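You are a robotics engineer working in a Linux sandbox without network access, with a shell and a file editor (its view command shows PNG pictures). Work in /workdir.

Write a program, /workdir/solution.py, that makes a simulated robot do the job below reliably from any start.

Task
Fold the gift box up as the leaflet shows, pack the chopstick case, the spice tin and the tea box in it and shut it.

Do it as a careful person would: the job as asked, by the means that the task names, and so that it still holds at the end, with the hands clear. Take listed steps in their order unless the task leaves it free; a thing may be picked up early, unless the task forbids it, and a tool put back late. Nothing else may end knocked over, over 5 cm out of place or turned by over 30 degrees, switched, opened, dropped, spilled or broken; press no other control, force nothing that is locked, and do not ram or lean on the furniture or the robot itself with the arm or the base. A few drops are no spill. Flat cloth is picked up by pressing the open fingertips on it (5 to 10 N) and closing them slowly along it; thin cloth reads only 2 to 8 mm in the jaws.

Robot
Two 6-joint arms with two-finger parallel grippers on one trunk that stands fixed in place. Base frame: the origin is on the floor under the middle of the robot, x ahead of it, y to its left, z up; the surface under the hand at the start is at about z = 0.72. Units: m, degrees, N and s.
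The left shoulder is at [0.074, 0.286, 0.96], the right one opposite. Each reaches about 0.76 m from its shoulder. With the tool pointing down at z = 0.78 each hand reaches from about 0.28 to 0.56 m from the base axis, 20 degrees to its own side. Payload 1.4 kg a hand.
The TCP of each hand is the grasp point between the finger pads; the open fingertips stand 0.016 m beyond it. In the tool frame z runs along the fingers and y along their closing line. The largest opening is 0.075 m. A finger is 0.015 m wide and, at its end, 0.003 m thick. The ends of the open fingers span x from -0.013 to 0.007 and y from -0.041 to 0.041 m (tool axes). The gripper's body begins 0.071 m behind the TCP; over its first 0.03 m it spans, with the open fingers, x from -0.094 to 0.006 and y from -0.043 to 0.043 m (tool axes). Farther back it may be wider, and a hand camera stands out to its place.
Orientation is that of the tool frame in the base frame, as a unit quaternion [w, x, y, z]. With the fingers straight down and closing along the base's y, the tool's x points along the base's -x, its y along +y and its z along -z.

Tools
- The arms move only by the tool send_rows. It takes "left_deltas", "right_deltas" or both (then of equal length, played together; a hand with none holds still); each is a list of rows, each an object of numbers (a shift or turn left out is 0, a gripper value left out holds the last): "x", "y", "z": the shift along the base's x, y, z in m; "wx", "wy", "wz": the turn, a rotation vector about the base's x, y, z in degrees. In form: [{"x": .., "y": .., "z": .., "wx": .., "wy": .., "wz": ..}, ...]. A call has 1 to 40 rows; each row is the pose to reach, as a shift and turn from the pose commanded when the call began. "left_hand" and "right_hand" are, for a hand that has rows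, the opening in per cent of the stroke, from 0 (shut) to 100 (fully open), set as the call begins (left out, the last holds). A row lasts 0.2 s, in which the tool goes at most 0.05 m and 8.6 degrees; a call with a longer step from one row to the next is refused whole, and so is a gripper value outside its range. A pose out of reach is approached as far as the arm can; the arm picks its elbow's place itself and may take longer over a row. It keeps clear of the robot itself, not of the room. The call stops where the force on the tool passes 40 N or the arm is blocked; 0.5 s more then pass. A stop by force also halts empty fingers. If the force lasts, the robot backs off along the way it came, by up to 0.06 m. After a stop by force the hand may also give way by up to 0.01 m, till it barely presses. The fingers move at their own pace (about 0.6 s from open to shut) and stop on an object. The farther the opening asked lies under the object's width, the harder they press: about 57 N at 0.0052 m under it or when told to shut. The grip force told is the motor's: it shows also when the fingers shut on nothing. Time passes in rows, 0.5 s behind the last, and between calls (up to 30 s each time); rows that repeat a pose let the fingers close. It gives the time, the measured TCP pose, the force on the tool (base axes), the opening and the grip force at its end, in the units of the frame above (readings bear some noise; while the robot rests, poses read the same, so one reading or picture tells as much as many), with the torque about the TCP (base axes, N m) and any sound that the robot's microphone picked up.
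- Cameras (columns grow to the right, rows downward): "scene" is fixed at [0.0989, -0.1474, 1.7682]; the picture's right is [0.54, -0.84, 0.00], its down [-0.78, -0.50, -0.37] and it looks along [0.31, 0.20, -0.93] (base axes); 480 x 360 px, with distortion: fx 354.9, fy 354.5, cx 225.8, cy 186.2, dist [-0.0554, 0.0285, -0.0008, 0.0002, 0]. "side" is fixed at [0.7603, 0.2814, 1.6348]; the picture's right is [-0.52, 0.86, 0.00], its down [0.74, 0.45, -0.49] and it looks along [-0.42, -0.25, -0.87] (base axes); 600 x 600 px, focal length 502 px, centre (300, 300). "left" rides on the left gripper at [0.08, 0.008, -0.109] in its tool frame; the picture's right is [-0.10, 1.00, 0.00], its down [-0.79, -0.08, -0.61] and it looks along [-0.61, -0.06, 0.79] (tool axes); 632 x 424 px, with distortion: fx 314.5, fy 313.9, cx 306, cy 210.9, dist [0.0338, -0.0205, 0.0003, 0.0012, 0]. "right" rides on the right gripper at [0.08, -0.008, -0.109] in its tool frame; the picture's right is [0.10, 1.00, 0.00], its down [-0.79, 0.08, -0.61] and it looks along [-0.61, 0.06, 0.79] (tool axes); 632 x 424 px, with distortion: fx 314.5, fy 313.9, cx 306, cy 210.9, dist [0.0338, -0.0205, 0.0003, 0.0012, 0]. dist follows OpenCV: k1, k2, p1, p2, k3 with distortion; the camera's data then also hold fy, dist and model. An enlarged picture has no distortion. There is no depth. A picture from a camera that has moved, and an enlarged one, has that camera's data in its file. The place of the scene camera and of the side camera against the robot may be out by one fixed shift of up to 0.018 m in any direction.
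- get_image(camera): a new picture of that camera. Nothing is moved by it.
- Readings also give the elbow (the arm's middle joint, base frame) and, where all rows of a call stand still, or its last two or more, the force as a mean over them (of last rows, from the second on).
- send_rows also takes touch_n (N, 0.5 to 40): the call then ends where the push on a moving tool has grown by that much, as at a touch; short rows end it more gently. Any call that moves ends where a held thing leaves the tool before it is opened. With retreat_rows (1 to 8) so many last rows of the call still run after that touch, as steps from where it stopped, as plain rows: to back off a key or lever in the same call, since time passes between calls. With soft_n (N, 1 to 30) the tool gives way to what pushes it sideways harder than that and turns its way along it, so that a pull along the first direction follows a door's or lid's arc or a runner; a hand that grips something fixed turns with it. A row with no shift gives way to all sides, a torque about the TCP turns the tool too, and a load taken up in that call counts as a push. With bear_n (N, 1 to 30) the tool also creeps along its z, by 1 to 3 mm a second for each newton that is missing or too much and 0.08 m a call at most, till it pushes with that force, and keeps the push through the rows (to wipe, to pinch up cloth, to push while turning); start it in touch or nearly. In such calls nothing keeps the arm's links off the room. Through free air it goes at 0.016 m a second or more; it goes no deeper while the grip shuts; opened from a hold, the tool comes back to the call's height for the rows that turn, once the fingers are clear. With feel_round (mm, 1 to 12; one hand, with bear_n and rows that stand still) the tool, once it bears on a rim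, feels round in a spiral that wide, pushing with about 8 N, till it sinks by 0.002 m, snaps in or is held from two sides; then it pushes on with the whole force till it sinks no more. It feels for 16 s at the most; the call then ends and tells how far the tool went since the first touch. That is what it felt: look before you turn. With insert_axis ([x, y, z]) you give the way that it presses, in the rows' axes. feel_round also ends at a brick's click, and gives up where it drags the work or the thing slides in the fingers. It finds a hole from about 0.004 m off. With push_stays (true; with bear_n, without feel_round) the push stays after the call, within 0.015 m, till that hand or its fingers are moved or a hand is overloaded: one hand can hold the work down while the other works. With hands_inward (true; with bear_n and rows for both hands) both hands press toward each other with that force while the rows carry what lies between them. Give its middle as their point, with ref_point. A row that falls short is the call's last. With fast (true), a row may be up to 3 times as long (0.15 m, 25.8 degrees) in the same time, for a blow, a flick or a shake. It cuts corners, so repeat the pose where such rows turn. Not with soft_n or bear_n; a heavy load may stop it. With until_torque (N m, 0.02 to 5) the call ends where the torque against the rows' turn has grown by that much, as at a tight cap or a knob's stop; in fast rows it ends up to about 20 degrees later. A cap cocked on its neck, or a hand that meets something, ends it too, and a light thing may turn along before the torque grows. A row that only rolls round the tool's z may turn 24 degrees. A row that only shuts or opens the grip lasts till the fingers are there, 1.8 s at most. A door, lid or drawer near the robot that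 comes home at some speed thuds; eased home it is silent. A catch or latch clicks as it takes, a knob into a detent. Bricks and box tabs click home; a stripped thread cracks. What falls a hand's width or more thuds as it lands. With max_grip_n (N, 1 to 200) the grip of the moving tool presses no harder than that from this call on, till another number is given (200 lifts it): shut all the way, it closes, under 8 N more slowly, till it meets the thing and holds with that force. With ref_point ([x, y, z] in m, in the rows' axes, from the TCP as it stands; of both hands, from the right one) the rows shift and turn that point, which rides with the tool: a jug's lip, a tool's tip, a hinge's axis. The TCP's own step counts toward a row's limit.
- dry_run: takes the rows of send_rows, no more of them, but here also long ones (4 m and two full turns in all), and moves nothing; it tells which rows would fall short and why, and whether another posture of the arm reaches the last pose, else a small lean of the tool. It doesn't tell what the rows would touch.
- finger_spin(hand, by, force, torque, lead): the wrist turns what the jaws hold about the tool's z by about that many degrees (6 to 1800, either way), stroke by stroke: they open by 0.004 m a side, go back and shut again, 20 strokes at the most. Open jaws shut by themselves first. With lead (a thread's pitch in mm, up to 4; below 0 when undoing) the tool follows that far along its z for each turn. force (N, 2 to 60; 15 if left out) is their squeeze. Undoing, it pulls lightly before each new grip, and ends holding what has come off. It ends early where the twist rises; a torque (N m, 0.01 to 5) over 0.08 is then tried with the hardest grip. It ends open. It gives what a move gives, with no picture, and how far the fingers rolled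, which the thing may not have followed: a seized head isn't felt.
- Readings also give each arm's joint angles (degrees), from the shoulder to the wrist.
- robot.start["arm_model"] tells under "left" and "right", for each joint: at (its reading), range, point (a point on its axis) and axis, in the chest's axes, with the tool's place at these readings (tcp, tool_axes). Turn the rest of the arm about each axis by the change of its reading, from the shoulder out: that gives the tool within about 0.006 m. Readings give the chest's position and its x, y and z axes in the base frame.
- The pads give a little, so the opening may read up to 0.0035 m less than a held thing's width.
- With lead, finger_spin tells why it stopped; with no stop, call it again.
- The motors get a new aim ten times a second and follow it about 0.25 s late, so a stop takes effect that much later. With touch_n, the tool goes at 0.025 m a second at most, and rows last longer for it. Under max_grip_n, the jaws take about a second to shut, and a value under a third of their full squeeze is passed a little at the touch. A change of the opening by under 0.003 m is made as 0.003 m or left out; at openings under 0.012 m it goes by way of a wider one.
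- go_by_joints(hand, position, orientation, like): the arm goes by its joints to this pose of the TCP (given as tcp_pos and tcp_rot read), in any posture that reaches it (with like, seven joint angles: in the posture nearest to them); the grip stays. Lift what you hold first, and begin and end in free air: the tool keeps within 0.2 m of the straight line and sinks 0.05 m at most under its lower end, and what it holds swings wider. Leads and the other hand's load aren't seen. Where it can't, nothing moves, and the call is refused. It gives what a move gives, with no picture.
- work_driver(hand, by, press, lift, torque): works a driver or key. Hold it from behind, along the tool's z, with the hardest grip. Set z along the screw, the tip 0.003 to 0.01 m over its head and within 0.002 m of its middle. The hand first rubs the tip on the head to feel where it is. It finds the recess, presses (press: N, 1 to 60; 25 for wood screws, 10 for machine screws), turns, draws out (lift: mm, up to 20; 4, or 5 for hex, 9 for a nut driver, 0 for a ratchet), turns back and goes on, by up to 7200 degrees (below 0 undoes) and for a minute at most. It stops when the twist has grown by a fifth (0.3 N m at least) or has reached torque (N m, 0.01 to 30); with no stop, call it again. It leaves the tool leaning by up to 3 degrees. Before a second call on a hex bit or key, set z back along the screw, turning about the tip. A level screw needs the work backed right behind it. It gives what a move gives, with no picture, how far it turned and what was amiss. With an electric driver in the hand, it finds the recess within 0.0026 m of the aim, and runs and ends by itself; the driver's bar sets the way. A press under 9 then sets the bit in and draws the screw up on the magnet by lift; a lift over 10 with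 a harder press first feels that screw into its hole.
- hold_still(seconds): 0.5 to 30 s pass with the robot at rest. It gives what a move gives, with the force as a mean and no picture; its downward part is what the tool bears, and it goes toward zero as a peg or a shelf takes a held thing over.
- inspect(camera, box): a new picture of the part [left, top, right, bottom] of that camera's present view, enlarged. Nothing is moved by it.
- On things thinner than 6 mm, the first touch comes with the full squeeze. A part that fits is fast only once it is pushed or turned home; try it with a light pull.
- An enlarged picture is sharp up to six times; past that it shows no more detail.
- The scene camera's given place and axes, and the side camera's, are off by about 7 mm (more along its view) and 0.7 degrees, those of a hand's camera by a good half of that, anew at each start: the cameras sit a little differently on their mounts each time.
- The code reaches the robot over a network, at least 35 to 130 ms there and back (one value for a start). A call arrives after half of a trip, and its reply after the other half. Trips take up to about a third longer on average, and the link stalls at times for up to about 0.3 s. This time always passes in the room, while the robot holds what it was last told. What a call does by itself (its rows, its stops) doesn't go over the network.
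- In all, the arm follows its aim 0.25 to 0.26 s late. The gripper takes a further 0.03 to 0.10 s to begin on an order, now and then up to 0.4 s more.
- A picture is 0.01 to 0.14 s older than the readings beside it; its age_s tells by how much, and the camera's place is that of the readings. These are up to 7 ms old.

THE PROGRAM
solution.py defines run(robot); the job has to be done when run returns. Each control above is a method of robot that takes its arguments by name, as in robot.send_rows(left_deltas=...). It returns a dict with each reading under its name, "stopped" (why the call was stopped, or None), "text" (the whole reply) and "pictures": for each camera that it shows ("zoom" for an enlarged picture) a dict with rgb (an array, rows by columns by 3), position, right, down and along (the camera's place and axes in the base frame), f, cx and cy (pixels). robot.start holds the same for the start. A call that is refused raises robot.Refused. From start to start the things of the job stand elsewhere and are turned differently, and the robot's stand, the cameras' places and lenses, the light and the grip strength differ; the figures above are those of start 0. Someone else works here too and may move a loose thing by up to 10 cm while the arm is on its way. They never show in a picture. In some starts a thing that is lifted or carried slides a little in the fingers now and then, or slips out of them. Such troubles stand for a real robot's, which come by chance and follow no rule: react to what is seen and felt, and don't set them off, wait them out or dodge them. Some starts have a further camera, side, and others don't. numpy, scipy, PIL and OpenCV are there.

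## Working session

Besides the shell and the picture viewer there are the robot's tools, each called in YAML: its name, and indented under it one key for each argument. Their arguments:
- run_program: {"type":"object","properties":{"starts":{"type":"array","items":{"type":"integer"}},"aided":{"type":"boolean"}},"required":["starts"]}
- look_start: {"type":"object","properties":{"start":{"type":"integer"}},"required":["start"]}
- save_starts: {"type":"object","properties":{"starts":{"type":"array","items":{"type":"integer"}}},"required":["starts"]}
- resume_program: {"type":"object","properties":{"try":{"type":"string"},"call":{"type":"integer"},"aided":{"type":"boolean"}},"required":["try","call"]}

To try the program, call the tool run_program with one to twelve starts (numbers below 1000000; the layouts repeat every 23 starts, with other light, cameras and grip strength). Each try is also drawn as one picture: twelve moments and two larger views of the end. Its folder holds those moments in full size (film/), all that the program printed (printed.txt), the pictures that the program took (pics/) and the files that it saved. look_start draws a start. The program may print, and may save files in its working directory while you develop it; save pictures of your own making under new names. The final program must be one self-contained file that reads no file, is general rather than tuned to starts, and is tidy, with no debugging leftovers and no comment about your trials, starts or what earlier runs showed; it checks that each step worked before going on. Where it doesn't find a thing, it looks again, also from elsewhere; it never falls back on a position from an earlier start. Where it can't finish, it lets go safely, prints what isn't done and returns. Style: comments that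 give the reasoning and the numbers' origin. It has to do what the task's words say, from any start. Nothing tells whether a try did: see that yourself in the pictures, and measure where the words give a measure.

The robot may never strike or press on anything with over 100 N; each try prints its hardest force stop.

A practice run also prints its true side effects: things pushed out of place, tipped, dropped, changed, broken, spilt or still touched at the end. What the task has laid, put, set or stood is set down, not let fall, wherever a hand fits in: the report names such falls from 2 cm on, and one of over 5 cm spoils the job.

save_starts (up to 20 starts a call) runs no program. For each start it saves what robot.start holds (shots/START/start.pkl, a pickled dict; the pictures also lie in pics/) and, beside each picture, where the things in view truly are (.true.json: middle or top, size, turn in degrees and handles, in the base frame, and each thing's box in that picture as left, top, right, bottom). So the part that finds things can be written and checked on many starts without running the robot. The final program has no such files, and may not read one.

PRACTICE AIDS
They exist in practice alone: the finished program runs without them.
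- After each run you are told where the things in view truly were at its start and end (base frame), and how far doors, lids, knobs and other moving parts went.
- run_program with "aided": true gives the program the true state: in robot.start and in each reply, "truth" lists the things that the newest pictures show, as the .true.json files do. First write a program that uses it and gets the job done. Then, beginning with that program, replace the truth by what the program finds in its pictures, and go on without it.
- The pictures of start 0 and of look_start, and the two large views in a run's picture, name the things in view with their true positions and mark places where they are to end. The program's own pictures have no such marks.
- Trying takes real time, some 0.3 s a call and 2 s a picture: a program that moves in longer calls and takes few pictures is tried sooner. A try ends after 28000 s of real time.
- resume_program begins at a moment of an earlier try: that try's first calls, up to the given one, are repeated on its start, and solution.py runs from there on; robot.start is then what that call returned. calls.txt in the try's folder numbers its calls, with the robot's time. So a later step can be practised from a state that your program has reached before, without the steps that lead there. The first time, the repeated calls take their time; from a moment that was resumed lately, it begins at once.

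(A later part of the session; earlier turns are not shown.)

```bash
cd /workdir && cat dev/steps.py dev/dbg.py dev/e7.py dev/b dev/l dev/off.py
```

```text
class Job(Rig):
    def cloud(self):
        return Box(self.B, self.angle).cloud()
    def at(self, p, lean, cam, pad=(0, 0, 0)):
        lean = vec(*lean); t = np.linalg.norm(lean)
        z = -UP if t == 0 else lean / t * np.sin(rad(t)) - UP * np.cos(rad(t))
        return self.B @ pose(vec(*p) / 1e3, axes(z, vec(*cam))) @ pose(-vec(*pad) / 1e3)
    def push(self, f):
        return self.B[:3, :3] @ vec(*f)

    def presser(self, a, p):
        out = unit(vec(*(p - a.chain.point[0])[:2]))
        return pose(p, axes(.3 * (out - [0, a.s, 0]) - UP, [0, a.s, 0]))
    def drag(self, goal):
        inside = cv2.pointPolygonTest; outline = OUTLINE.astype('f4')
        spots = np.array([(x, y, .002) for x in np.arange(-.2, .201, .02) for y in np.arange(-.1, .27, .02) if inside(outline, (x, y), True) > .014])
        mid = vec(0, .045)
        for attempt in range(6):
            self.locate()
            d, an = gap(self.B, goal)
            if d < .015 and an < 4: return
            c0, c1 = apply(self.B, mid), apply(goal, mid); an = deg(rotv(goal[:3, :3] @ self.B[:3, :3].T)[2])
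            for share in (1, .75, .5, .35, .2):
                moves = [pose((c1 - c0) * t) @ turn(c0, UP, an * share * t) for t in np.linspace(0, 1, 7)]
                track = np.array([apply(M @ self.B, spots) for M in moves]); pick = {}
                for a in self.both:
                    y = track[..., 1] * a.s; x = track[..., 0]
                    room = np.minimum.reduce([y - .06, x - max(.25, self.edge + .03), .5 - np.hypot(x - .06, y - .3)]).min(0)
                    pick[a] = room.argmax() if room.max() > 0 else None
                if None not in pick.values(): break
            else: raise RuntimeError('no drag')
            print('drag', an, share, [spots[i] * 1e3 for i in pick.values()])
            paths = {}
            for a, i in pick.items():
                p = track[:, i]; way = np.gradient(p, axis=0); way /= np.linalg.norm(way, axis=1)[:, None] + 3e-4
                T = [self.presser(a, q) for q in p]
                paths[a] = [T[0], (T[0], -8 * UP)] + [(t, 8 * (.45 * w - UP)) for t, w in zip(T, way)] + [(T[-1], -8 * UP), T[-1], pose(.04 * UP) @ T[-1]]
            self.move({a: pose(.03 * UP) @ p[0] for a, p in paths.items()}, grip=dict.fromkeys(paths, 0))
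            self.move(paths, v=.08)

    def where(self, a):
        return apply(inv(self.B), a.tip[:3, 3]) * 1e3
    def raise_edge(self, lifter, holder, hinge, out, length, hold, cam, width=0, force=8):
        hinge, out, cam = vec(*hinge), vec(*out), vec(*cam)
        finger = lambda r, z: self.at(hinge + (r + 3) * out + z * UP, 10 * out - 6 * cam, cam - .1 * out, (4, 0))
        held = lambda d, z: pose(self.push(d * out + z * UP) / 1e3) @ self.at(*hold)
        F = lambda r, z: self.push(r * out + z * UP)
        for attempt in range(5):
            self.reach(holder, held(0, 15), width); self.reach(lifter, finger(length + 5, 20), 0); self.locate()
            foot = finger(length + 5, 0)
            self.move({holder: [held(0, 2), (held(0, 2), F(0, -7))], lifter: [foot, (foot, F(0, -8))]}, v=.03)
            self.move({holder: (held(8, 2), F(7, -9))}, v=.015)
            self.move({holder: (held(5, 2), F(force - 1, -10 - force)), lifter: (foot, F(-force, -8))})
            foot = self.where(lifter)
            arc = [(finger(length * np.cos(a) + 4, length * np.sin(a) + 1), F(-force * np.cos(a), 2 - force * np.sin(a))) for a in rad(np.arange(0, 56, 11))]
            self.move({lifter: arc}, v=.03)
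            short = length - np.linalg.norm(self.where(lifter) - foot + length * out); say(self, 'lifted %.0f' % short)
            self.move({holder: (held(5, 2), F(0, -10)), lifter: [lifter.wanted, finger(length + 15, length)]}, v=.06)
            if short < 7: return
        raise RuntimeError('edge')

    def swing(self, hinge, out, cam, r, angle, lean=45):
        a = rad(angle); out = vec(*out)
        p = vec(*hinge) + (r * np.cos(a) + 4 * np.sin(a)) * out + (r * np.sin(a) - 4 * np.cos(a)) * UP
        return self.at(p, -out * lean, cam, (-2, 0))

    def edges(self):
        s = np.sign(self.B[1, 1]); lid, front = self.both[::int(s)]; cam = (-s, 0)
        self.raise_edge(lid, front, (0, 227.6), (0, 1), 55.2, ((0, 143), (0, 40), cam), cam)
        self.move({front: [front.wanted, pose(.04 * UP) @ front.wanted]})
        self.raise_edge(front, lid, (28 * s, -56), (0, -1), 61.6, ((28 * s, 29), (0, -40), cam), cam); self.locate()
        checkpoint(self, 'edges')
    def walls(self):
        s = np.sign(self.B[1, 1]); lid, front = self.both[::int(s)]; cam = (-s, 0)
        wall = lambda r, a: self.swing((20 * s, -56), (0, -1), cam, r, a, np.interp(a, [95, 130], [45, 38]))
        back = lambda r, a: self.swing((20 * s, 56), (0, 1), cam, r, a, np.interp(a, [95, 130], [45, 35]))
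        self.move({front: self.at((20 * s, -140, 40), (0, 45), cam)})
        self.move({front: [wall(80, 8), wall(52, 12)] + [wall(50, a) for a in range(25, 146, 20)] + [(wall(50, 145), -7 * UP)]}, v=.08)
        self.move({lid: [lid.wanted, pose(.07 * UP) @ lid.wanted, self.at((20 * s, 310, 50), (0, -45), cam)]}); say(self, 'front')
        self.move({lid: [back(250, 2.6), back(208, 3), back(208, 10), back(208, 25)]}, v=.08); say(self, 'under')
        self.move({lid: [back(*m) for m in ((208, 38), (206, 50), (195, 64), (170, 78), (120, 88), (52, 92), (52, 110))]}, v=.12); say(self, 'up')
        self.move({lid: [back(52, 128), back(52, 145), (back(52, 145), -7 * UP)]}, v=.05, rest=30); say(self, 'over')
        self.move({lid: [back(52, a) for a in (145, 130, 115, 100, 85)] + [self.at((0, 180, 60), (0, -45), cam)]}, v=.08); say(self, 'free')
        self.move({front: [wall(50, a) for a in (145, 130, 115, 100, 85)] + [self.at((0, -110, 70), (0, 40), cam)]}, v=.08); say(self, 'free'); self.locate()
        checkpoint(self, 'walls')

    def shift(self, goal):
        for attempt in range(4):
            d, an = gap(self.B, goal)
            if d < .012 and an < 4: return
            options = []
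            for a in self.both:
                for side in (-1, 1):
                    G = inv(self.B) @ self.at((25 * side, -56, 42), (0, 0), (side, 0)); track = []; q = None
                    for t in np.linspace(0, 1, 11):
                        B = blend(self.B, goal, t); T = B @ G
                        if a.room(T) < 8 or apply(inv(B), a.chain.point[0])[1] > 0 or apply(T, (.11, 0, 0))[0] < .17: break
                        track.append(T)
                    options.append((len(track), -abs(a.solve(track[0])[0] - a.q).max() if track else 0, a, track, G))
            n, _, a, track, G = max(options, key=lambda o: o[:2]); print('shift', a.hand, n)
            other = self.both[a is self.left]
            self.reach(other, park(other)); self.reach(a, pose(.045 * UP) @ track[0], .045)
            self.move({a: track[0]}, v=.08)
            self.move({a: track[0]}, grip={a: 0}, rest=6, max_grip_n=12); say(self, 'grip')
            self.move({a: track}, v=.1, w=30)
            self.move({a: track[-1]}, grip={a: .03}, rest=3)
            self.move({a: pose(.05 * UP) @ track[-1]}); self.B = track[-1] @ inv(G); say(self, 'shifted'); self.locate()

    def hold_base(self, a, x, width=.056):
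        s = -a.s; spot = lambda z: self.at((x, 0, z), (-35 * s, 0), (s, 0), (4, 0))
        self.reach(a, spot(75), width); self.move({a: spot(12)})
        self.move({a: [spot(2), (spot(2), -20 * UP)]}, v=.03)
    def rise(self, a, z):
        T = a.wanted; T[2, 3] = TABLE + z / 1e3
        return [a.wanted, T]
    def ear(self, s, w):
        a = self.both[s > 0]
        def spot(angle, r=38, z=None):
            c, n = np.cos(rad(angle)), np.sin(rad(angle)); t = np.interp(angle, [40, 160], [0, 1])
            way = vec(-s * np.cos(.35 * t), w * np.sin(.35 * t))
            p = (s * (88.4 + r * c + 4 * n), w * (59 - r * n + 5 * c)) if angle > 0 else (s * (88.4 + r), w * (64 - angle))
            T = self.at(p + (z or 34 - 20 * t,), (57 - 9 * t) * way, -way)
            return turn(T[:3, 3], self.B[:3, 0], 10 * (w > 0) or -8 * t) @ T
        self.reach(a, spot(-35, 75), 0)
        self.move({a: [spot(d) for d in (-35, *range(0, 161, 20))]}, v=.08, rest=15); say(self, 'ear')
        self.move({a: [spot(135, z=14), spot(110, z=16), spot(85, z=22), spot(30, 90)]}, v=.08); say(self, 'free')
    def ears(self, s):
        a, holder = self.both[::-s]
        self.hold_base(holder, -32 * s); self.locate()
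        for w in (1, -1): self.ear(s, w)
        self.move({holder: self.rise(holder, 75)}); self.reach(holder, self.at((-170 * s, 80, 40), (50 * s, 0), (-s, 0)))

    def jaw(self, p, pitch, lean=0):
        T = self.at(p, (lean, 0), (0, -1))
        return turn(T[:3, 3], T[:3, 1], -pitch) @ T
    def clamp(self, s, ears):
        a, holder = self.both[::-s]
        spot = lambda z: self.jaw((-88.4 * s, 10, z), 36)
        self.reach(holder, spot(78), .04); self.move({holder: spot(14)}, v=.1)
        if ears:
            self.move({holder: [spot(5), (spot(3), -10 * UP)]}, grip={holder: .025}, v=.03)
            prod = lambda x, y, z: self.at((x * s, y, z), (-55 * s, 0), (s, 0))
            self.reach(a, prod(66, -95, 40), 0); self.move({a: [prod(66, -60, 40), prod(66, -85, 40)]}, v=.05)
            self.reach(a, prod(116, 145, 100)); self.move({a: prod(116, 88, 100)}, v=.06); say(self, 'prod')
            self.move({holder: spot(7)})
        self.move({holder: spot(7)}, grip={holder: 0}, rest=5, max_grip_n=45); say(self, 'clamp')
        if ears: self.move({a: [prod(116, 105, 100), prod(160, 105, 100)]})
    def side(self, s, first):
        a, holder = self.both[::-s]
        def jaw(x, z, lean, width=0):
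            return self.jaw((x * s, -3, z), 34, -lean * s) @ pose((0, -s * width / 2e3, 0))
        def up(r, angle):
            c, n = np.cos(rad(angle)), np.sin(rad(angle))
            return jaw(90.7 + r * c + 4 * n, r * n - 4 * c, 45)
        def over(angle, width, lean):
            c, n = np.cos(rad(angle)), np.sin(rad(angle)); r = np.interp(angle, [60, 180], [26, 42]); force = 90 / r
            return jaw(89 - r * n + 3 * c, 63 + r * c + 2 * n, lean, width), self.push((-s * force * max(c, 0), 0, -force * n))
        if first: self.clamp(s, first)
        else: self.move({holder: holder.wanted}, grip={holder: 0}, max_grip_n=45)
        self.locate(); self.reach(a, up(155, 8), 0)
        level = holder.wanted, -12 * UP
        self.move({holder: (turn(apply(self.B, (-.091 * s, 0, 0)), self.B[:3, 1], -8 * s) @ level[0], -4 * UP)}, w=10)
        self.move({a: up(113, 8)}, v=.06)
        self.move({holder: level, a: up(113, 12)}, w=10)
        self.move({a: [up(113, 20), up(113, 30)]}, v=.06); say(self, 'under')
        self.move({a: [up(113, 45), up(108, 60), up(94, 75), up(88, 85), up(88, 93)]}, v=.08); say(self, 'up')
        self.move({a: [over(25, 0, 45), over(45, 0, 35)]}, v=.05); say(self, 'over')
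        self.move({a: [over(55, 0, 20), over(65, 0, 5)]}, v=.05); say(self, 'over')
        for w in (14, 28, 42): self.move({a: over(65, w, 5)}, grip={a: w / 1e3}, rest=0)
        say(self, 'open')
        self.move({a: [over(80, 42, 8), over(98, 42, 10), over(115, 42, 10)]}, v=.05); say(self, 'over')
        self.move({a: over(135, 36, 0)}, grip={a: .036}, v=.08); say(self, 'in')
        self.seat(s)
    def seat(self, s):
        a, holder = self.both[::-s]
        jaw = lambda x, y, z, pitch, lean=0: self.jaw((x * s, y, z), pitch, -lean * s)
        self.move({a: jaw(70, 10, 14, 38, -4)}, grip={a: .044}, v=.05); say(self, 'in %.1f' % (a.width * 1e3))
        self.move({a: jaw(78, 10, 10, 38, -6)}, grip={a: .027}, v=.03); say(self, 'in %.1f' % (a.width * 1e3))
        self.move({a: jaw(89, 10, 12, 38, -6)}, grip={a: 0}, rest=6, max_grip_n=30, v=.03); say(self, 'shut %.1f' % (a.width * 1e3))
        self.let_go(holder); self.reach(holder, park(holder)); say(self, 'alone')
        self.pry(s)
    def pry(self, s):
        a = self.both[s > 0]; T = self.jaw((88.4 * s, 12, 8), 38); self.heard.clear(); axis = -s * self.B[:3, 1]
        for d in (9, 12, 15, 18):
            self.move({a: (turn(apply(self.B, (.085 * s, 0, .035)), axis, d) @ T, -15 * UP, 1.4 * axis)}, w=15, max_grip_n=25); say(self, 'pry %.1f %.0f' % (a.width * 1e3, deg(a.tip[:3, 2] @ self.B[:3, 0])))
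            if self.heard.count('click') > 1: break
        self.move({a: [(T, -15 * UP), T]}, w=15); say(self, 'back')
    def let_go(self, a):
        self.move({a: a.wanted}); self.move({a: a.wanted}, grip={a: .03}, rest=2); self.move({a: self.rise(a, 80)})

    def frame(self, panel, **angles):
        return Box(self.B, {**self.angle, **{k.replace('_', ' '): v for k, v in angles.items()}}).frames()[panel]
    def tuck_grip(self, s):
        return pose(vec(58 * s, 264, .8) / 1e3, axes((-s, -1, 0), (0, 1, 0)))
    def hold_tuck(self, a):
        s = -a.s; G = self.tuck_grip(s); T = self.frame('tuck flap') @ G
        self.reach(a, T @ pose(-.05 * UP), .05); self.move({a: T}, v=.08)
        self.move({a: T}, grip={a: 0}, rest=5, max_grip_n=20); self.move({a: (T, -8 * UP)}); say(self, 'tuck held', at=(0, .05, .12))
        return G
    def back_off(self, a, width):
        self.move({a: a.wanted}); self.move({a: a.wanted}, grip={a: width}, rest=2); self.move({a: a.wanted @ pose(-.05 * UP)}, v=.1)
    def wing(self, s, fold=165):
        a = self.both[s > 0]; L = self.frame('lid')
        def spot(angle, width, d=35, force=0):
            c, n = np.cos(rad(angle)), np.sin(rad(angle))
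            T = L @ pose(vec(s * (82.6 + d * c + 2 * n), 178, d * n - 2 * c - width / 2) / 1e3, axes((-.94 * s, -.34, 0), (0, -1, 0)))
            return T, force * L[:3, :3] @ (-s * n, 0, max(c, 0))
        at = (0, .05, .12)
        self.reach(a, spot(-20, 42, 70)[0], .042)
        self.move({a: [spot(-25, 42, 42), spot(0, 42, 38)] + [spot(d, 42, force=2) for d in (25, 50)]}, v=.06); say(self, 'wing', at=at)
        self.move({a: [spot(d, 42, force=2) for d in (75, 95, 115)]}, v=.06); say(self, 'wing', at=at)
        for d in (132, 148, fold):
            w = 35 * np.sin(rad(d)) + 2; self.move({a: spot(d, w, force=2)}, grip={a: w / 1e3}, v=.08, rest=10 * (d == fold)); say(self, 'pinch', at=at)
        self.move({a: spot(140, 28)}, grip={a: .028}, v=.1, rest=0)
        self.move({a: [spot(115, 45), spot(90, 45), spot(50, 45, 50)]}, grip={a: .045}, v=.08); say(self, 'free', at=at)
    def shut(self):
        L, R = self.both; at = (0, .05, .12)
        self.hold_tuck(L); self.wing(1); self.back_off(L, .04); self.locate()
        G = self.hold_tuck(R); self.wing(-1); checkpoint(self, 'wings')
        self.tuck()
    def tuck(self):
        L, R = self.both; at = (0, .0, .1); lid = -10; G = self.tuck_grip(1)
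        self.move({R: [(self.frame('tuck flap', lid=d, tuck_flap=t) @ G, -4 * UP) for d, t in np.linspace((self.angle['lid'], self.angle['tuck flap']), (lid, 88), 6)]}, w=25); say(self, 'twist', at=at)
        def guide(lid, tuck, off=0, force=0, drag=0, r=38):
            F = self.frame('tuck flap', lid=lid, tuck_flap=tuck); way = unit((1, np.interp(lid, [0, 45], [.3, 1]), 0))
            T = self.at((0, 0), 50 * way, -way); T[:3, 3] = apply(F, vec(-5, 227.6 + r, -2 - off) / 1e3)
            return T @ pose((-.003, 0, 0)), force * F[:3, :3] @ (0, drag, 1)
        self.reach(L, guide(lid, 86, 25)[0], 0); self.move({L: [guide(lid, 86), guide(lid, 88, force=3.5, drag=-.3)], R: R.wanted}, v=.05); say(self, 'guide', at=at)
        self.move({R: pose(.003 * UP) @ R.tip}, grip={R: .008}, rest=2); say(self, 'open', at=at); self.move({R: pose(self.push((.05, 0, 0))) @ R.wanted}, v=.1); say(self, 'handed', at=at)
        self.move({L: guide(-6, 110, force=4)}, v=.05); say(self, 'fold', at=at)
        self.move({L: [guide(5, 110, force=3.5, drag=.3), guide(15, 110, force=3.5, drag=.45)]}, v=.05); say(self, 'lid', at=at)
        self.move({L: [guide(d, 110, force=3.5, drag=.45) for d in (25, 35)]}, v=.05); say(self, 'lid', at=at); self.locate()
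        def press(lid, off=0, force=0):
            F = self.frame('lid', lid=lid); way = unit((-1, -.3, 0))
            T = self.at((0, 0), 45 * way, -way); T[:3, 3] = apply(F, vec(40, 117.9 + 55, -3 - off) / 1e3)
            return T, force * F[:3, 2]
        lid = self.angle['lid']
        self.reach(R, press(lid, 25)[0], 0); self.move({R: [press(lid), press(lid, force=2)]}, v=.05); say(self, 'press', at=at)
        for d in (45, 55, 64, 72):
            self.move({R: press(d, force=4), L: guide(d, 110, force=3)}, v=.04); say(self, 'both', at=at)
        self.move({L: guide(72, 108, 35)}, v=.06); say(self, 'off', at=at)
        self.move({R: [press(d, force=8) for d in (80, 87, 94)]}, v=.03, rest=10); say(self, 'shut', at=at)
        self.move({R: press(94, force=14)}, rest=20); say(self, 'shut', at=at)
        self.move({R: [press(94), press(94, 40)]}, v=.05, rest=10); say(self, 'free', at=at)

import builtins, os, time, sys
np.set_printoptions(precision=1, suppress=True, linewidth=200)
def print(*a):
    with open('out.txt', 'a') as f: builtins.print(*a, file=f)
LOG = []
def keep(g, tag, r):
    e = dict(tag=tag, n=g.calls, pic=next(iter(r['pictures'].values())), truth=r.get('truth'), arms={h: dict(tip=a.tip, eye=a.eye(), width=a.width, q=a.q, way=a.way) for h, a in g.arms.items()})
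    with open('log.pkl', 'ab') as f: pickle.dump(e, f)
def truth(r):
    return {t['name'].replace('gift box ', ''): t for t in r.get('truth') or []}
def angles(r):
    T = truth(r)
    s = ' '.join('%s=%.0f' % (''.join(w[0] for w in n.split()) if ' ' in n else n, t['now']) for n, t in sorted(T.items()) if abs(t.get('now', 0)) > 0.5 and not (abs(t['now'] - 90) < 3.5 and n.split()[-1] in ('ear', 'top') + ('wall',) * (len(n.split()) > 2)))
    b = T.get('gift box')
    return s + (' | box %d %d %d tilt %s' % (b['centre'][0] * 1e3, b['centre'][1] * 1e3, b['yaw'], b['tilt']) if b else '')
def boxframe(r):
    T = truth(r); b = T['gift box']; yaw = rad(b['yaw'])
    ref = {'front wall': (0, -.056), 'back wall': (0, .056), 'left outer wall': (-.0907, 0), 'right outer wall': (.0907, 0)}
    P = np.array([(0, 0)] + [ref[n] for n in ref if n in T]); Q = np.array([b['centre'][:2]] + [T[n]['pivot'][:2] for n in ref if n in T])
    p = (P - P.mean(0)) @ [1, 1j]; q = (Q - Q.mean(0)) @ [1, 1j]
    yaw = np.angle((q * p.conj()).sum() + .004 * np.exp(1j * yaw)); R = rotm([0, 0, yaw])
    return pose([*(Q - P @ R[:2, :2].T).mean(0), 0.72], R)
def zoom(g, p, size, tag='', cam='side'):
    c = g.fixed[cam]; v = View(c); u = v.project(np.asarray(p, float)); s = c['f'] * size / np.linalg.norm(p - c['position']) / 2; sx = s * v.w / v.h
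    r = g.call('inspect', camera=cam, box=[int(max(0, u[0] - sx)), int(max(0, u[1] - s)), int(min(v.w, u[0] + sx)), int(min(v.h, u[1] + s))])
    g.angle.update({n: t['now'] for n, t in truth(r).items() if 'now' in t}); keep(g, tag, r); return r
def say(g, tag, size=.42, cam='scene', at=(0, .03, .04)):
    s = ''
    for a in g.arms.values():
        s += ' %s %s e%s Fz%.0f' % (a.hand[0].upper(), (apply(inv(g.B), a.tip[:3, 3]) * 1e3).round().astype(int), (g.B[:3, :3].T @ (a.tip - a.wanted)[:3, 3] * 1e3).round().astype(int), a.felt[2])
    r = zoom(g, apply(g.B, at), size, tag, cam) if size else {}
    print('#%d' % g.calls, tag, ' '.join(s.split()), '|', angles(r)); return r
def checkpoint(g, name):
    d = {k: v for k, v in g.__dict__.items() if k not in ('robot', 'arms', 'left', 'right', 'both')}
    arms = {h: {k: (v.__dict__ if k == 'chain' else v) for k, v in a.__dict__.items()} for h, a in g.arms.items()}
    pickle.dump((d, arms), open('cp_%s.pkl' % name, 'wb')); print('CHECKPOINT', name, g.calls)
def restore(robot, path):
    d, arms = pickle.load(open('/workdir/runs/' + path, 'rb'))
    g = Job.__new__(Job); g.angle = dict.fromkeys(PANELS, 0.); g.heard = []; g.__dict__.update(d); g.robot = robot; g.arms = {}
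    for h, s in arms.items():
        a = g.arms[h] = Arm.__new__(Arm); a.__dict__.update(s); a.chain = Chain.__new__(Chain); a.chain.__dict__.update(s['chain']); a.force = np.r_[a.force, 0, 0, 0][:6]
    g.left, g.right = g.both = tuple(g.arms.values())
    return g
def P(g, p, z=(0, 0, -1), x=(0, -1, 0), o=(0, 0, 0)):
    return g.B @ pose(np.array(p) / 1e3, axes(z, x)) @ pose(-np.array(o) / 1e3)
def close(g, a, tag):
    r = g.call('inspect', camera=a.hand, box=[150, 70, 450, 270]); keep(g, tag, r); print('      ', angles(r)); return r
def true_locate(g, *a):
    for cam in ('scene', 'side'):
        r = zoom(g, apply(g.B, (0, .03, .04)), .6, 'locate', cam)
        if 'gift box' in truth(r): g.B = boxframe(r); print('#%d locate' % g.calls, angles(r)); return
def macro(g, a, side):
    u = View(g.fixed[a.hand]).project(np.array([0, side * a.width / 2, 0]), a.eye()).astype(int).tolist()
    r = g.call('inspect', camera=a.hand, box=[u[0] - 52, u[1] - 35, u[0] + 53, u[1] + 35]); keep(g, 'macro', r); M = g.B[:3, :3].T
    print('   #%d' % g.calls, apply(inv(g.B) @ a.tip, [0, side * a.width / 2, 0]) * 1e3, 'e', M @ (a.tip - a.wanted)[:3, 3] * 1e3, 'z', deg(M @ a.tip[:3, 2])[:2], 'F', M @ a.felt, 'w %.1f' % (a.width * 1e3), angles(r))
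def guarded(f):
    def run(robot):
        try: f(robot)
        except Exception:
            import traceback; print([(f.name, f.lineno) for f in traceback.extract_tb(sys.exc_info()[2])], repr(sys.exc_info()[1]))
    return run
Job.locate = true_locate
@guarded
def run(robot):
    g = restore(robot, '061_start4/cp_wings.pkl')
    g.back_off(g.right, .04); g.locate(); g.hold_tuck(g.right)
    g.tuck()
#!/bin/bash
cd /workdir/dev; ./build.sh kin.py shape.py vis0.py core.py steps.py dbg.py ${1:-e7.py}; python3 -c "
from PIL import Image; Image.new('RGB',(8,8)).save('t.png')"
#!/bin/bash
# compact log: l [tail lines]
/workdir/dev/last | sed -E 's/ tilt 0//; s/\[ /[/g' | tail -${1:-100} | cut -c1-${2:-200}
import os
os.chdir('/workdir/dev')
for f in 'kin.py shape.py vis0.py core.py steps.py dbg.py'.split(): exec(open(f).read())
print = builtins.print
```

```bash
cd /workdir && cat dev/vis0.py dev/last dev/sheet.py; ls runs | tail -8; ls runs/064_start4 runs/064_start4/film; cat runs/064_start4/out.txt | cut -c1-220
```

```text
from scipy import ndimage
HALF = [(0, -107), (5, -108.2), (9, -111.7), (11, -117.6), (88.4, -117.6), (88.4, -115.8), (116, -114), (140, -100.3), (140, -63), (137, -58.7), (88.4, -58.5), (88.4, -56), (152.7, -56.6), (152.7, -53.7),
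        (157.6, -53.7), (218, -50.5), (218, 50.5), (157.6, 53.7), (152.7, 53.7), (152.7, 56.6), (88.4, 56), (88.4, 58.5), (137, 58.7), (140, 63), (140, 100.3), (116, 114), (88.4, 115.8), (88.4, 117.9), (82.6, 117.9),
        (82.6, 119.5), (95, 122.3), (102.8, 126.4), (109.6, 131.5), (117.5, 139.4), (124.6, 148.3), (131, 157), (136, 166), (136, 203), (82.6, 222), (82.6, 227.6), (78.6, 227.6), (78.6, 261), (76.9, 269.3), (72.2, 276.4), (65, 281.1), (56.6, 282.8), (0, 282.8)]
OUTLINE = np.array(HALF + [(-x, y) for x, y in HALF[-2:0:-1]]) / 1e3
def outline_samples(step=0.004):
    P = []; N = []
    for a, b in zip(OUTLINE, np.roll(OUTLINE, -1, 0)):
        L = np.linalg.norm(b - a); t = (b - a) / L
        if L < 0.005: continue
        n = max(1, int(L / step))
        for i in range(n):
            p = a + t * L * (i + .5) / n
            if abs(p[0]) < .143 and .05 < abs(p[1]) < .062: continue
            P.append([*p, 0.0016]); N.append([t[1], -t[0], 0])
    return np.array(P), np.array(N)
class View:
    def __init__(self, pic):
        self.rgb = pic['rgb']; self.h, self.w = self.rgb.shape[:2]
        U, _, V = np.linalg.svd(np.column_stack([pic['right'], pic['down'], pic['along']]))
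        self.T = pose(pic['position'], U @ V)
        self.f = np.array([pic['f'], pic.get('fy', pic['f'])]); self.c = np.array([pic['cx'], pic['cy']]) - 0.5
        self.dist = np.asarray(pic.get('dist', np.zeros(5)), float)
        im = cv2.GaussianBlur(self.rgb.astype('f4'), (0, 0), 0.8)
        self.blue = (im[..., 2] - im[..., 0]) / (im[..., 2] + im[..., 0] + 8)
        self.red = im[..., 0] - 0.5 * im[..., 2]
    def project(self, P, T=None):
        X = apply(inv(self.T if T is None else T), P); z = np.maximum(X[..., 2], 1e-3)
        x = X[..., 0] / z; y = X[..., 1] / z; r = np.minimum(x * x + y * y, 2); k1, k2, p1, p2, _ = self.dist
        k = 1 + k1 * r + k2 * r * r
        return np.stack([x * k + 2 * p1 * x * y + p2 * (r + 2 * x * x), y * k + p1 * (r + 2 * y * y) + 2 * p2 * x * y], -1) * self.f + self.c
    def rays(self, uv):
        K = np.array([[self.f[0], 0, self.c[0]], [0, self.f[1], self.c[1]], [0, 0, 1]])
        n = cv2.undistortPoints(np.asarray(uv, float).reshape(-1, 1, 2), K, self.dist).reshape(-1, 2)
        return np.c_[n, np.ones(len(n))]
    def at(self, im, uv, fill=0):
        return ndimage.map_coordinates(im, [uv[..., 1], uv[..., 0]], order=1, cval=fill)
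    def find_edges(self, uv, n, reach):
        s = np.arange(-reach - 3, reach + 3.1, 0.5); line = uv[:, None] + s[None, :, None] * n[:, None]
        b = self.at(self.blue, line); r = self.at(self.red, line)
        ok = (b[:, :-12] > 0.08) & (b[:, 12:] < -0.15)
        g = r[:, 7:-5] - r[:, 5:-7]; s = s[6:-6]
        score = g * ok * (1 - 0.5 * (s / reach) ** 2)
        i = np.clip(score.argmax(1), 1, len(s) - 2); k = np.arange(len(i))
        a, m, c = g[k, i - 1], g[k, i], g[k, i + 1]
        return s[i] + 0.5 * np.clip((a - c) / np.minimum(2 * (a - 2 * m + c), -1e-6), -1, 1), score.max(1) > 1
def fit_flat(v, T, reaches=(50, 40, 25, 15, 8, 4, 3, 3)):
    """T: camera in box frame"""
    P0, N = outline_samples()
    for reach in reaches:
        P = P0.copy(); P[:, 2] = np.where(((T[:3, 3] - P) * N).sum(1) > 0, 0.0008, .0016)
        uv = v.project(P, T); t = v.project(P + np.cross([0, 0, 1], N) * 1e-3, T) - uv
        n = t[:, ::-1] * [1, -1] / (np.linalg.norm(t, axis=1)[:, None] + 1e-9)
        n *= np.sign((n * (v.project(P + N * 1e-3, T) - uv)).sum(1))[:, None]
        d, ok = v.find_edges(uv, n, reach)
        step = lambda x: T @ pose(x[:3], rotm(x[3:]))
        J = np.stack([((v.project(P, step(e * 1e-5)) - uv) * n).sum(1) / 1e-5 for e in np.eye(6)], 1)
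        x = np.zeros(6); sg = max(reach / 4, 0.7)
        for _ in range(8):
            w = ok / (1 + ((d - J @ x) / sg) ** 2) ** (1 if reach > 20 else 2) / sg ** 2
            H = J.T @ (J * w[:, None]) + np.diag([1 / .005 ** 2] * 3 + [1 / .03 ** 2] * 3)
            x = np.linalg.solve(H, J.T @ (w * d))
        T = step(x)
    res = d - J @ x
    return T, res, ok, np.linalg.inv(H), (v.project(P + N * 1e-3, T) - v.project(P, T)), n
def find_tip(wood, uv, side):
    """apex of the finger's silhouette near pixel uv; wood: float image, >0 on wood"""
    u, v = int(uv[0]), int(uv[1]); k = 4
    w = cv2.resize(wood[v - 40:v + 50, u - 45:u + 45], None, fx=k, fy=k, interpolation=cv2.INTER_CUBIC)
    m = cv2.morphologyEx((w < 0).astype('u1'), cv2.MORPH_OPEN, cv2.getStructuringElement(cv2.MORPH_ELLIPSE, (13, 13)))
    n, lab = cv2.connectedComponents(m)
    c = np.bincount(lab[-1], minlength=2); c[0] = 0
    y, x = np.nonzero(lab == max(1, c.argmax()))
    if len(y) == 0 or y.min() < 20: return None
    top = y < y.min() + 2 * k
    width = (y == y.min() + 15 * k).sum() / k
    if not 11 < width < 21: return None
    return np.array([u - 45 + (x[top].mean() + .5) / k - .5, v - 40 + y.min() / k - .5])
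def woodness(v):
    im = cv2.GaussianBlur(v.rgb.astype('f4'), (0, 0), 0.7); d = im[..., 0] - im[..., 2]
    near = cv2.GaussianBlur(cv2.dilate(d, np.ones((15, 15))), (0, 0), 2)
    return d - np.maximum(0.4 * near, 15)
#!/bin/bash
cd /workdir; r=$(ls runs | tail -1); echo $r; cat runs/$r/out.txt; [ -n "$1" ] && python3 dev/sheet.py $r "$@" 2>/dev/null; true
import sys,pickle,glob,numpy as np,cv2
from PIL import Image
# sheet.py run [cols width] [filter: call numbers a-b, or tags]
def load(run):
    L=[];f=open(sorted(glob.glob(f'/workdir/runs/{run}*'))[-1]+'/log.pkl','rb')
    while True:
        try:L.append(pickle.load(f))
        except EOFError:return L
if __name__=='__main__':
    L=load(sys.argv[1]);cols=int(sys.argv[2]);W=int(sys.argv[3]);F=sys.argv[4:]
    def ok(l):
        for f in F:
            if f.replace('-','').isdigit():
                a=f.split('-')
                if int(a[0])<=l['n']<=int(a[-1]):return True
            elif l['tag'].startswith(f):return True
        return not F
    ims=[];L=[l for l in L if ok(l)];H=int(W*max(l['pic']['rgb'].shape[0]/l['pic']['rgb'].shape[1] for l in L))
    for l in L:
        im=l['pic']['rgb'];im=cv2.resize(im,(W,int(W*im.shape[0]/im.shape[1])),interpolation=cv2.INTER_AREA);im=(255*(im/255)**.7).astype('u1')
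        o=np.zeros((H,W,3),'u1');o[:len(im)]=im[:H];cv2.putText(o,'%d %s'%(l['n'],l['tag']),(3,16),0,.55,(255,255,0),2);ims.append(o)
    ims+=[0*ims[0]]*(-len(ims)%cols)
    Image.fromarray(np.vstack([np.hstack(ims[i:i+cols]) for i in range(0,len(ims),cols)])).save('/workdir/dev/t.png')
057_start4
058_start4
059_start4
060_start4
061_start4
062_start4
063_start4
064_start4
runs/064_start4:
calls.txt
film
film.png
log.pkl
out.txt
pics
printed.txt
solution.py

runs/064_start4/film:
00_485s.png
01_485s.png
02_485s.png
03_511s.png
04_511s.png
05_511s.png
06_511s.png
07_511s.png
08_511s.png
09_513s.png
10_513s.png
11_513s.png
#310 locate bw=90 llw=92 lid=-8 rlw=90 tf=23 | box 412 -5 -90 tilt 0
#315 tuck held L [-114 50 123] e[-1 1 -1] Fz1 R [ 62 56 191] e[ 4 -4 -16] Fz6 | bw=91 llw=92 lid=-4 rlw=90 tf=18 | box 412 -4 -90 tilt 0
#317 twist L [-114 50 123] e[-1 1 -1] Fz1 R [ 62 36 173] e[ 4 0 -5] Fz7 | llw=92 lid=-3 rlw=90 tf=84 | box 404 -6 -90 tilt 2
#320 guide L [ -7 41 179] e[-4 6 -5] Fz4 R [ 61 35 175] e[ 3 0 -3] Fz1 | bw=91 llw=92 lid=-4 rlw=90 tf=84 | box 404 -6 -90 tilt 1
#322 open L [ -9 40 171] e[ -6 5 -12] Fz3 R [ 62 33 173] e[ 1 -2 -4] Fz-4 | bw=91 llw=92 lid=7 rlw=90 tf=59 | box 407 -8 -88 tilt 0
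#324 handed L [-10 38 168] e[ -7 3 -15] Fz1 R [113 34 176] e[ 2 0 -2] Fz0 | llw=92 lid=5 rlw=90 tf=59 | box 402 -56 -86 tilt 0
#326 fold L [-15 26 148] e[-12 -1 -19] Fz2 R [112 33 175] e[ 1 -2 -2] Fz-4 | bw=91 llw=92 lid=7 rlw=90 tf=59 | box 397 -59 -78 tilt 0
#328 lid L [-15 -12 133] e[-12 -5 -17] Fz0 R [112 33 175] e[ 1 -2 -2] Fz-4 | bw=91 llw=92 lid=6 rlw=90 tf=60 | box 375 -70 -62 tilt 0
#330 lid L [-14 -30 115] e[-11 2 -9] Fz-1 R [112 33 175] e[ 1 -2 -2] Fz0 | bw=91 llw=92 lid=6 rlw=90 tf=61 | box 367 -76 -53 tilt 0
#331 locate bw=91 llw=92 lid=6 rlw=90 tf=61 | box 367 -76 -53 tilt 0
[('run', 712), ('run', 721), ('tuck', 647), ('reach', 337)] Failed('the right hand cannot reach')
```

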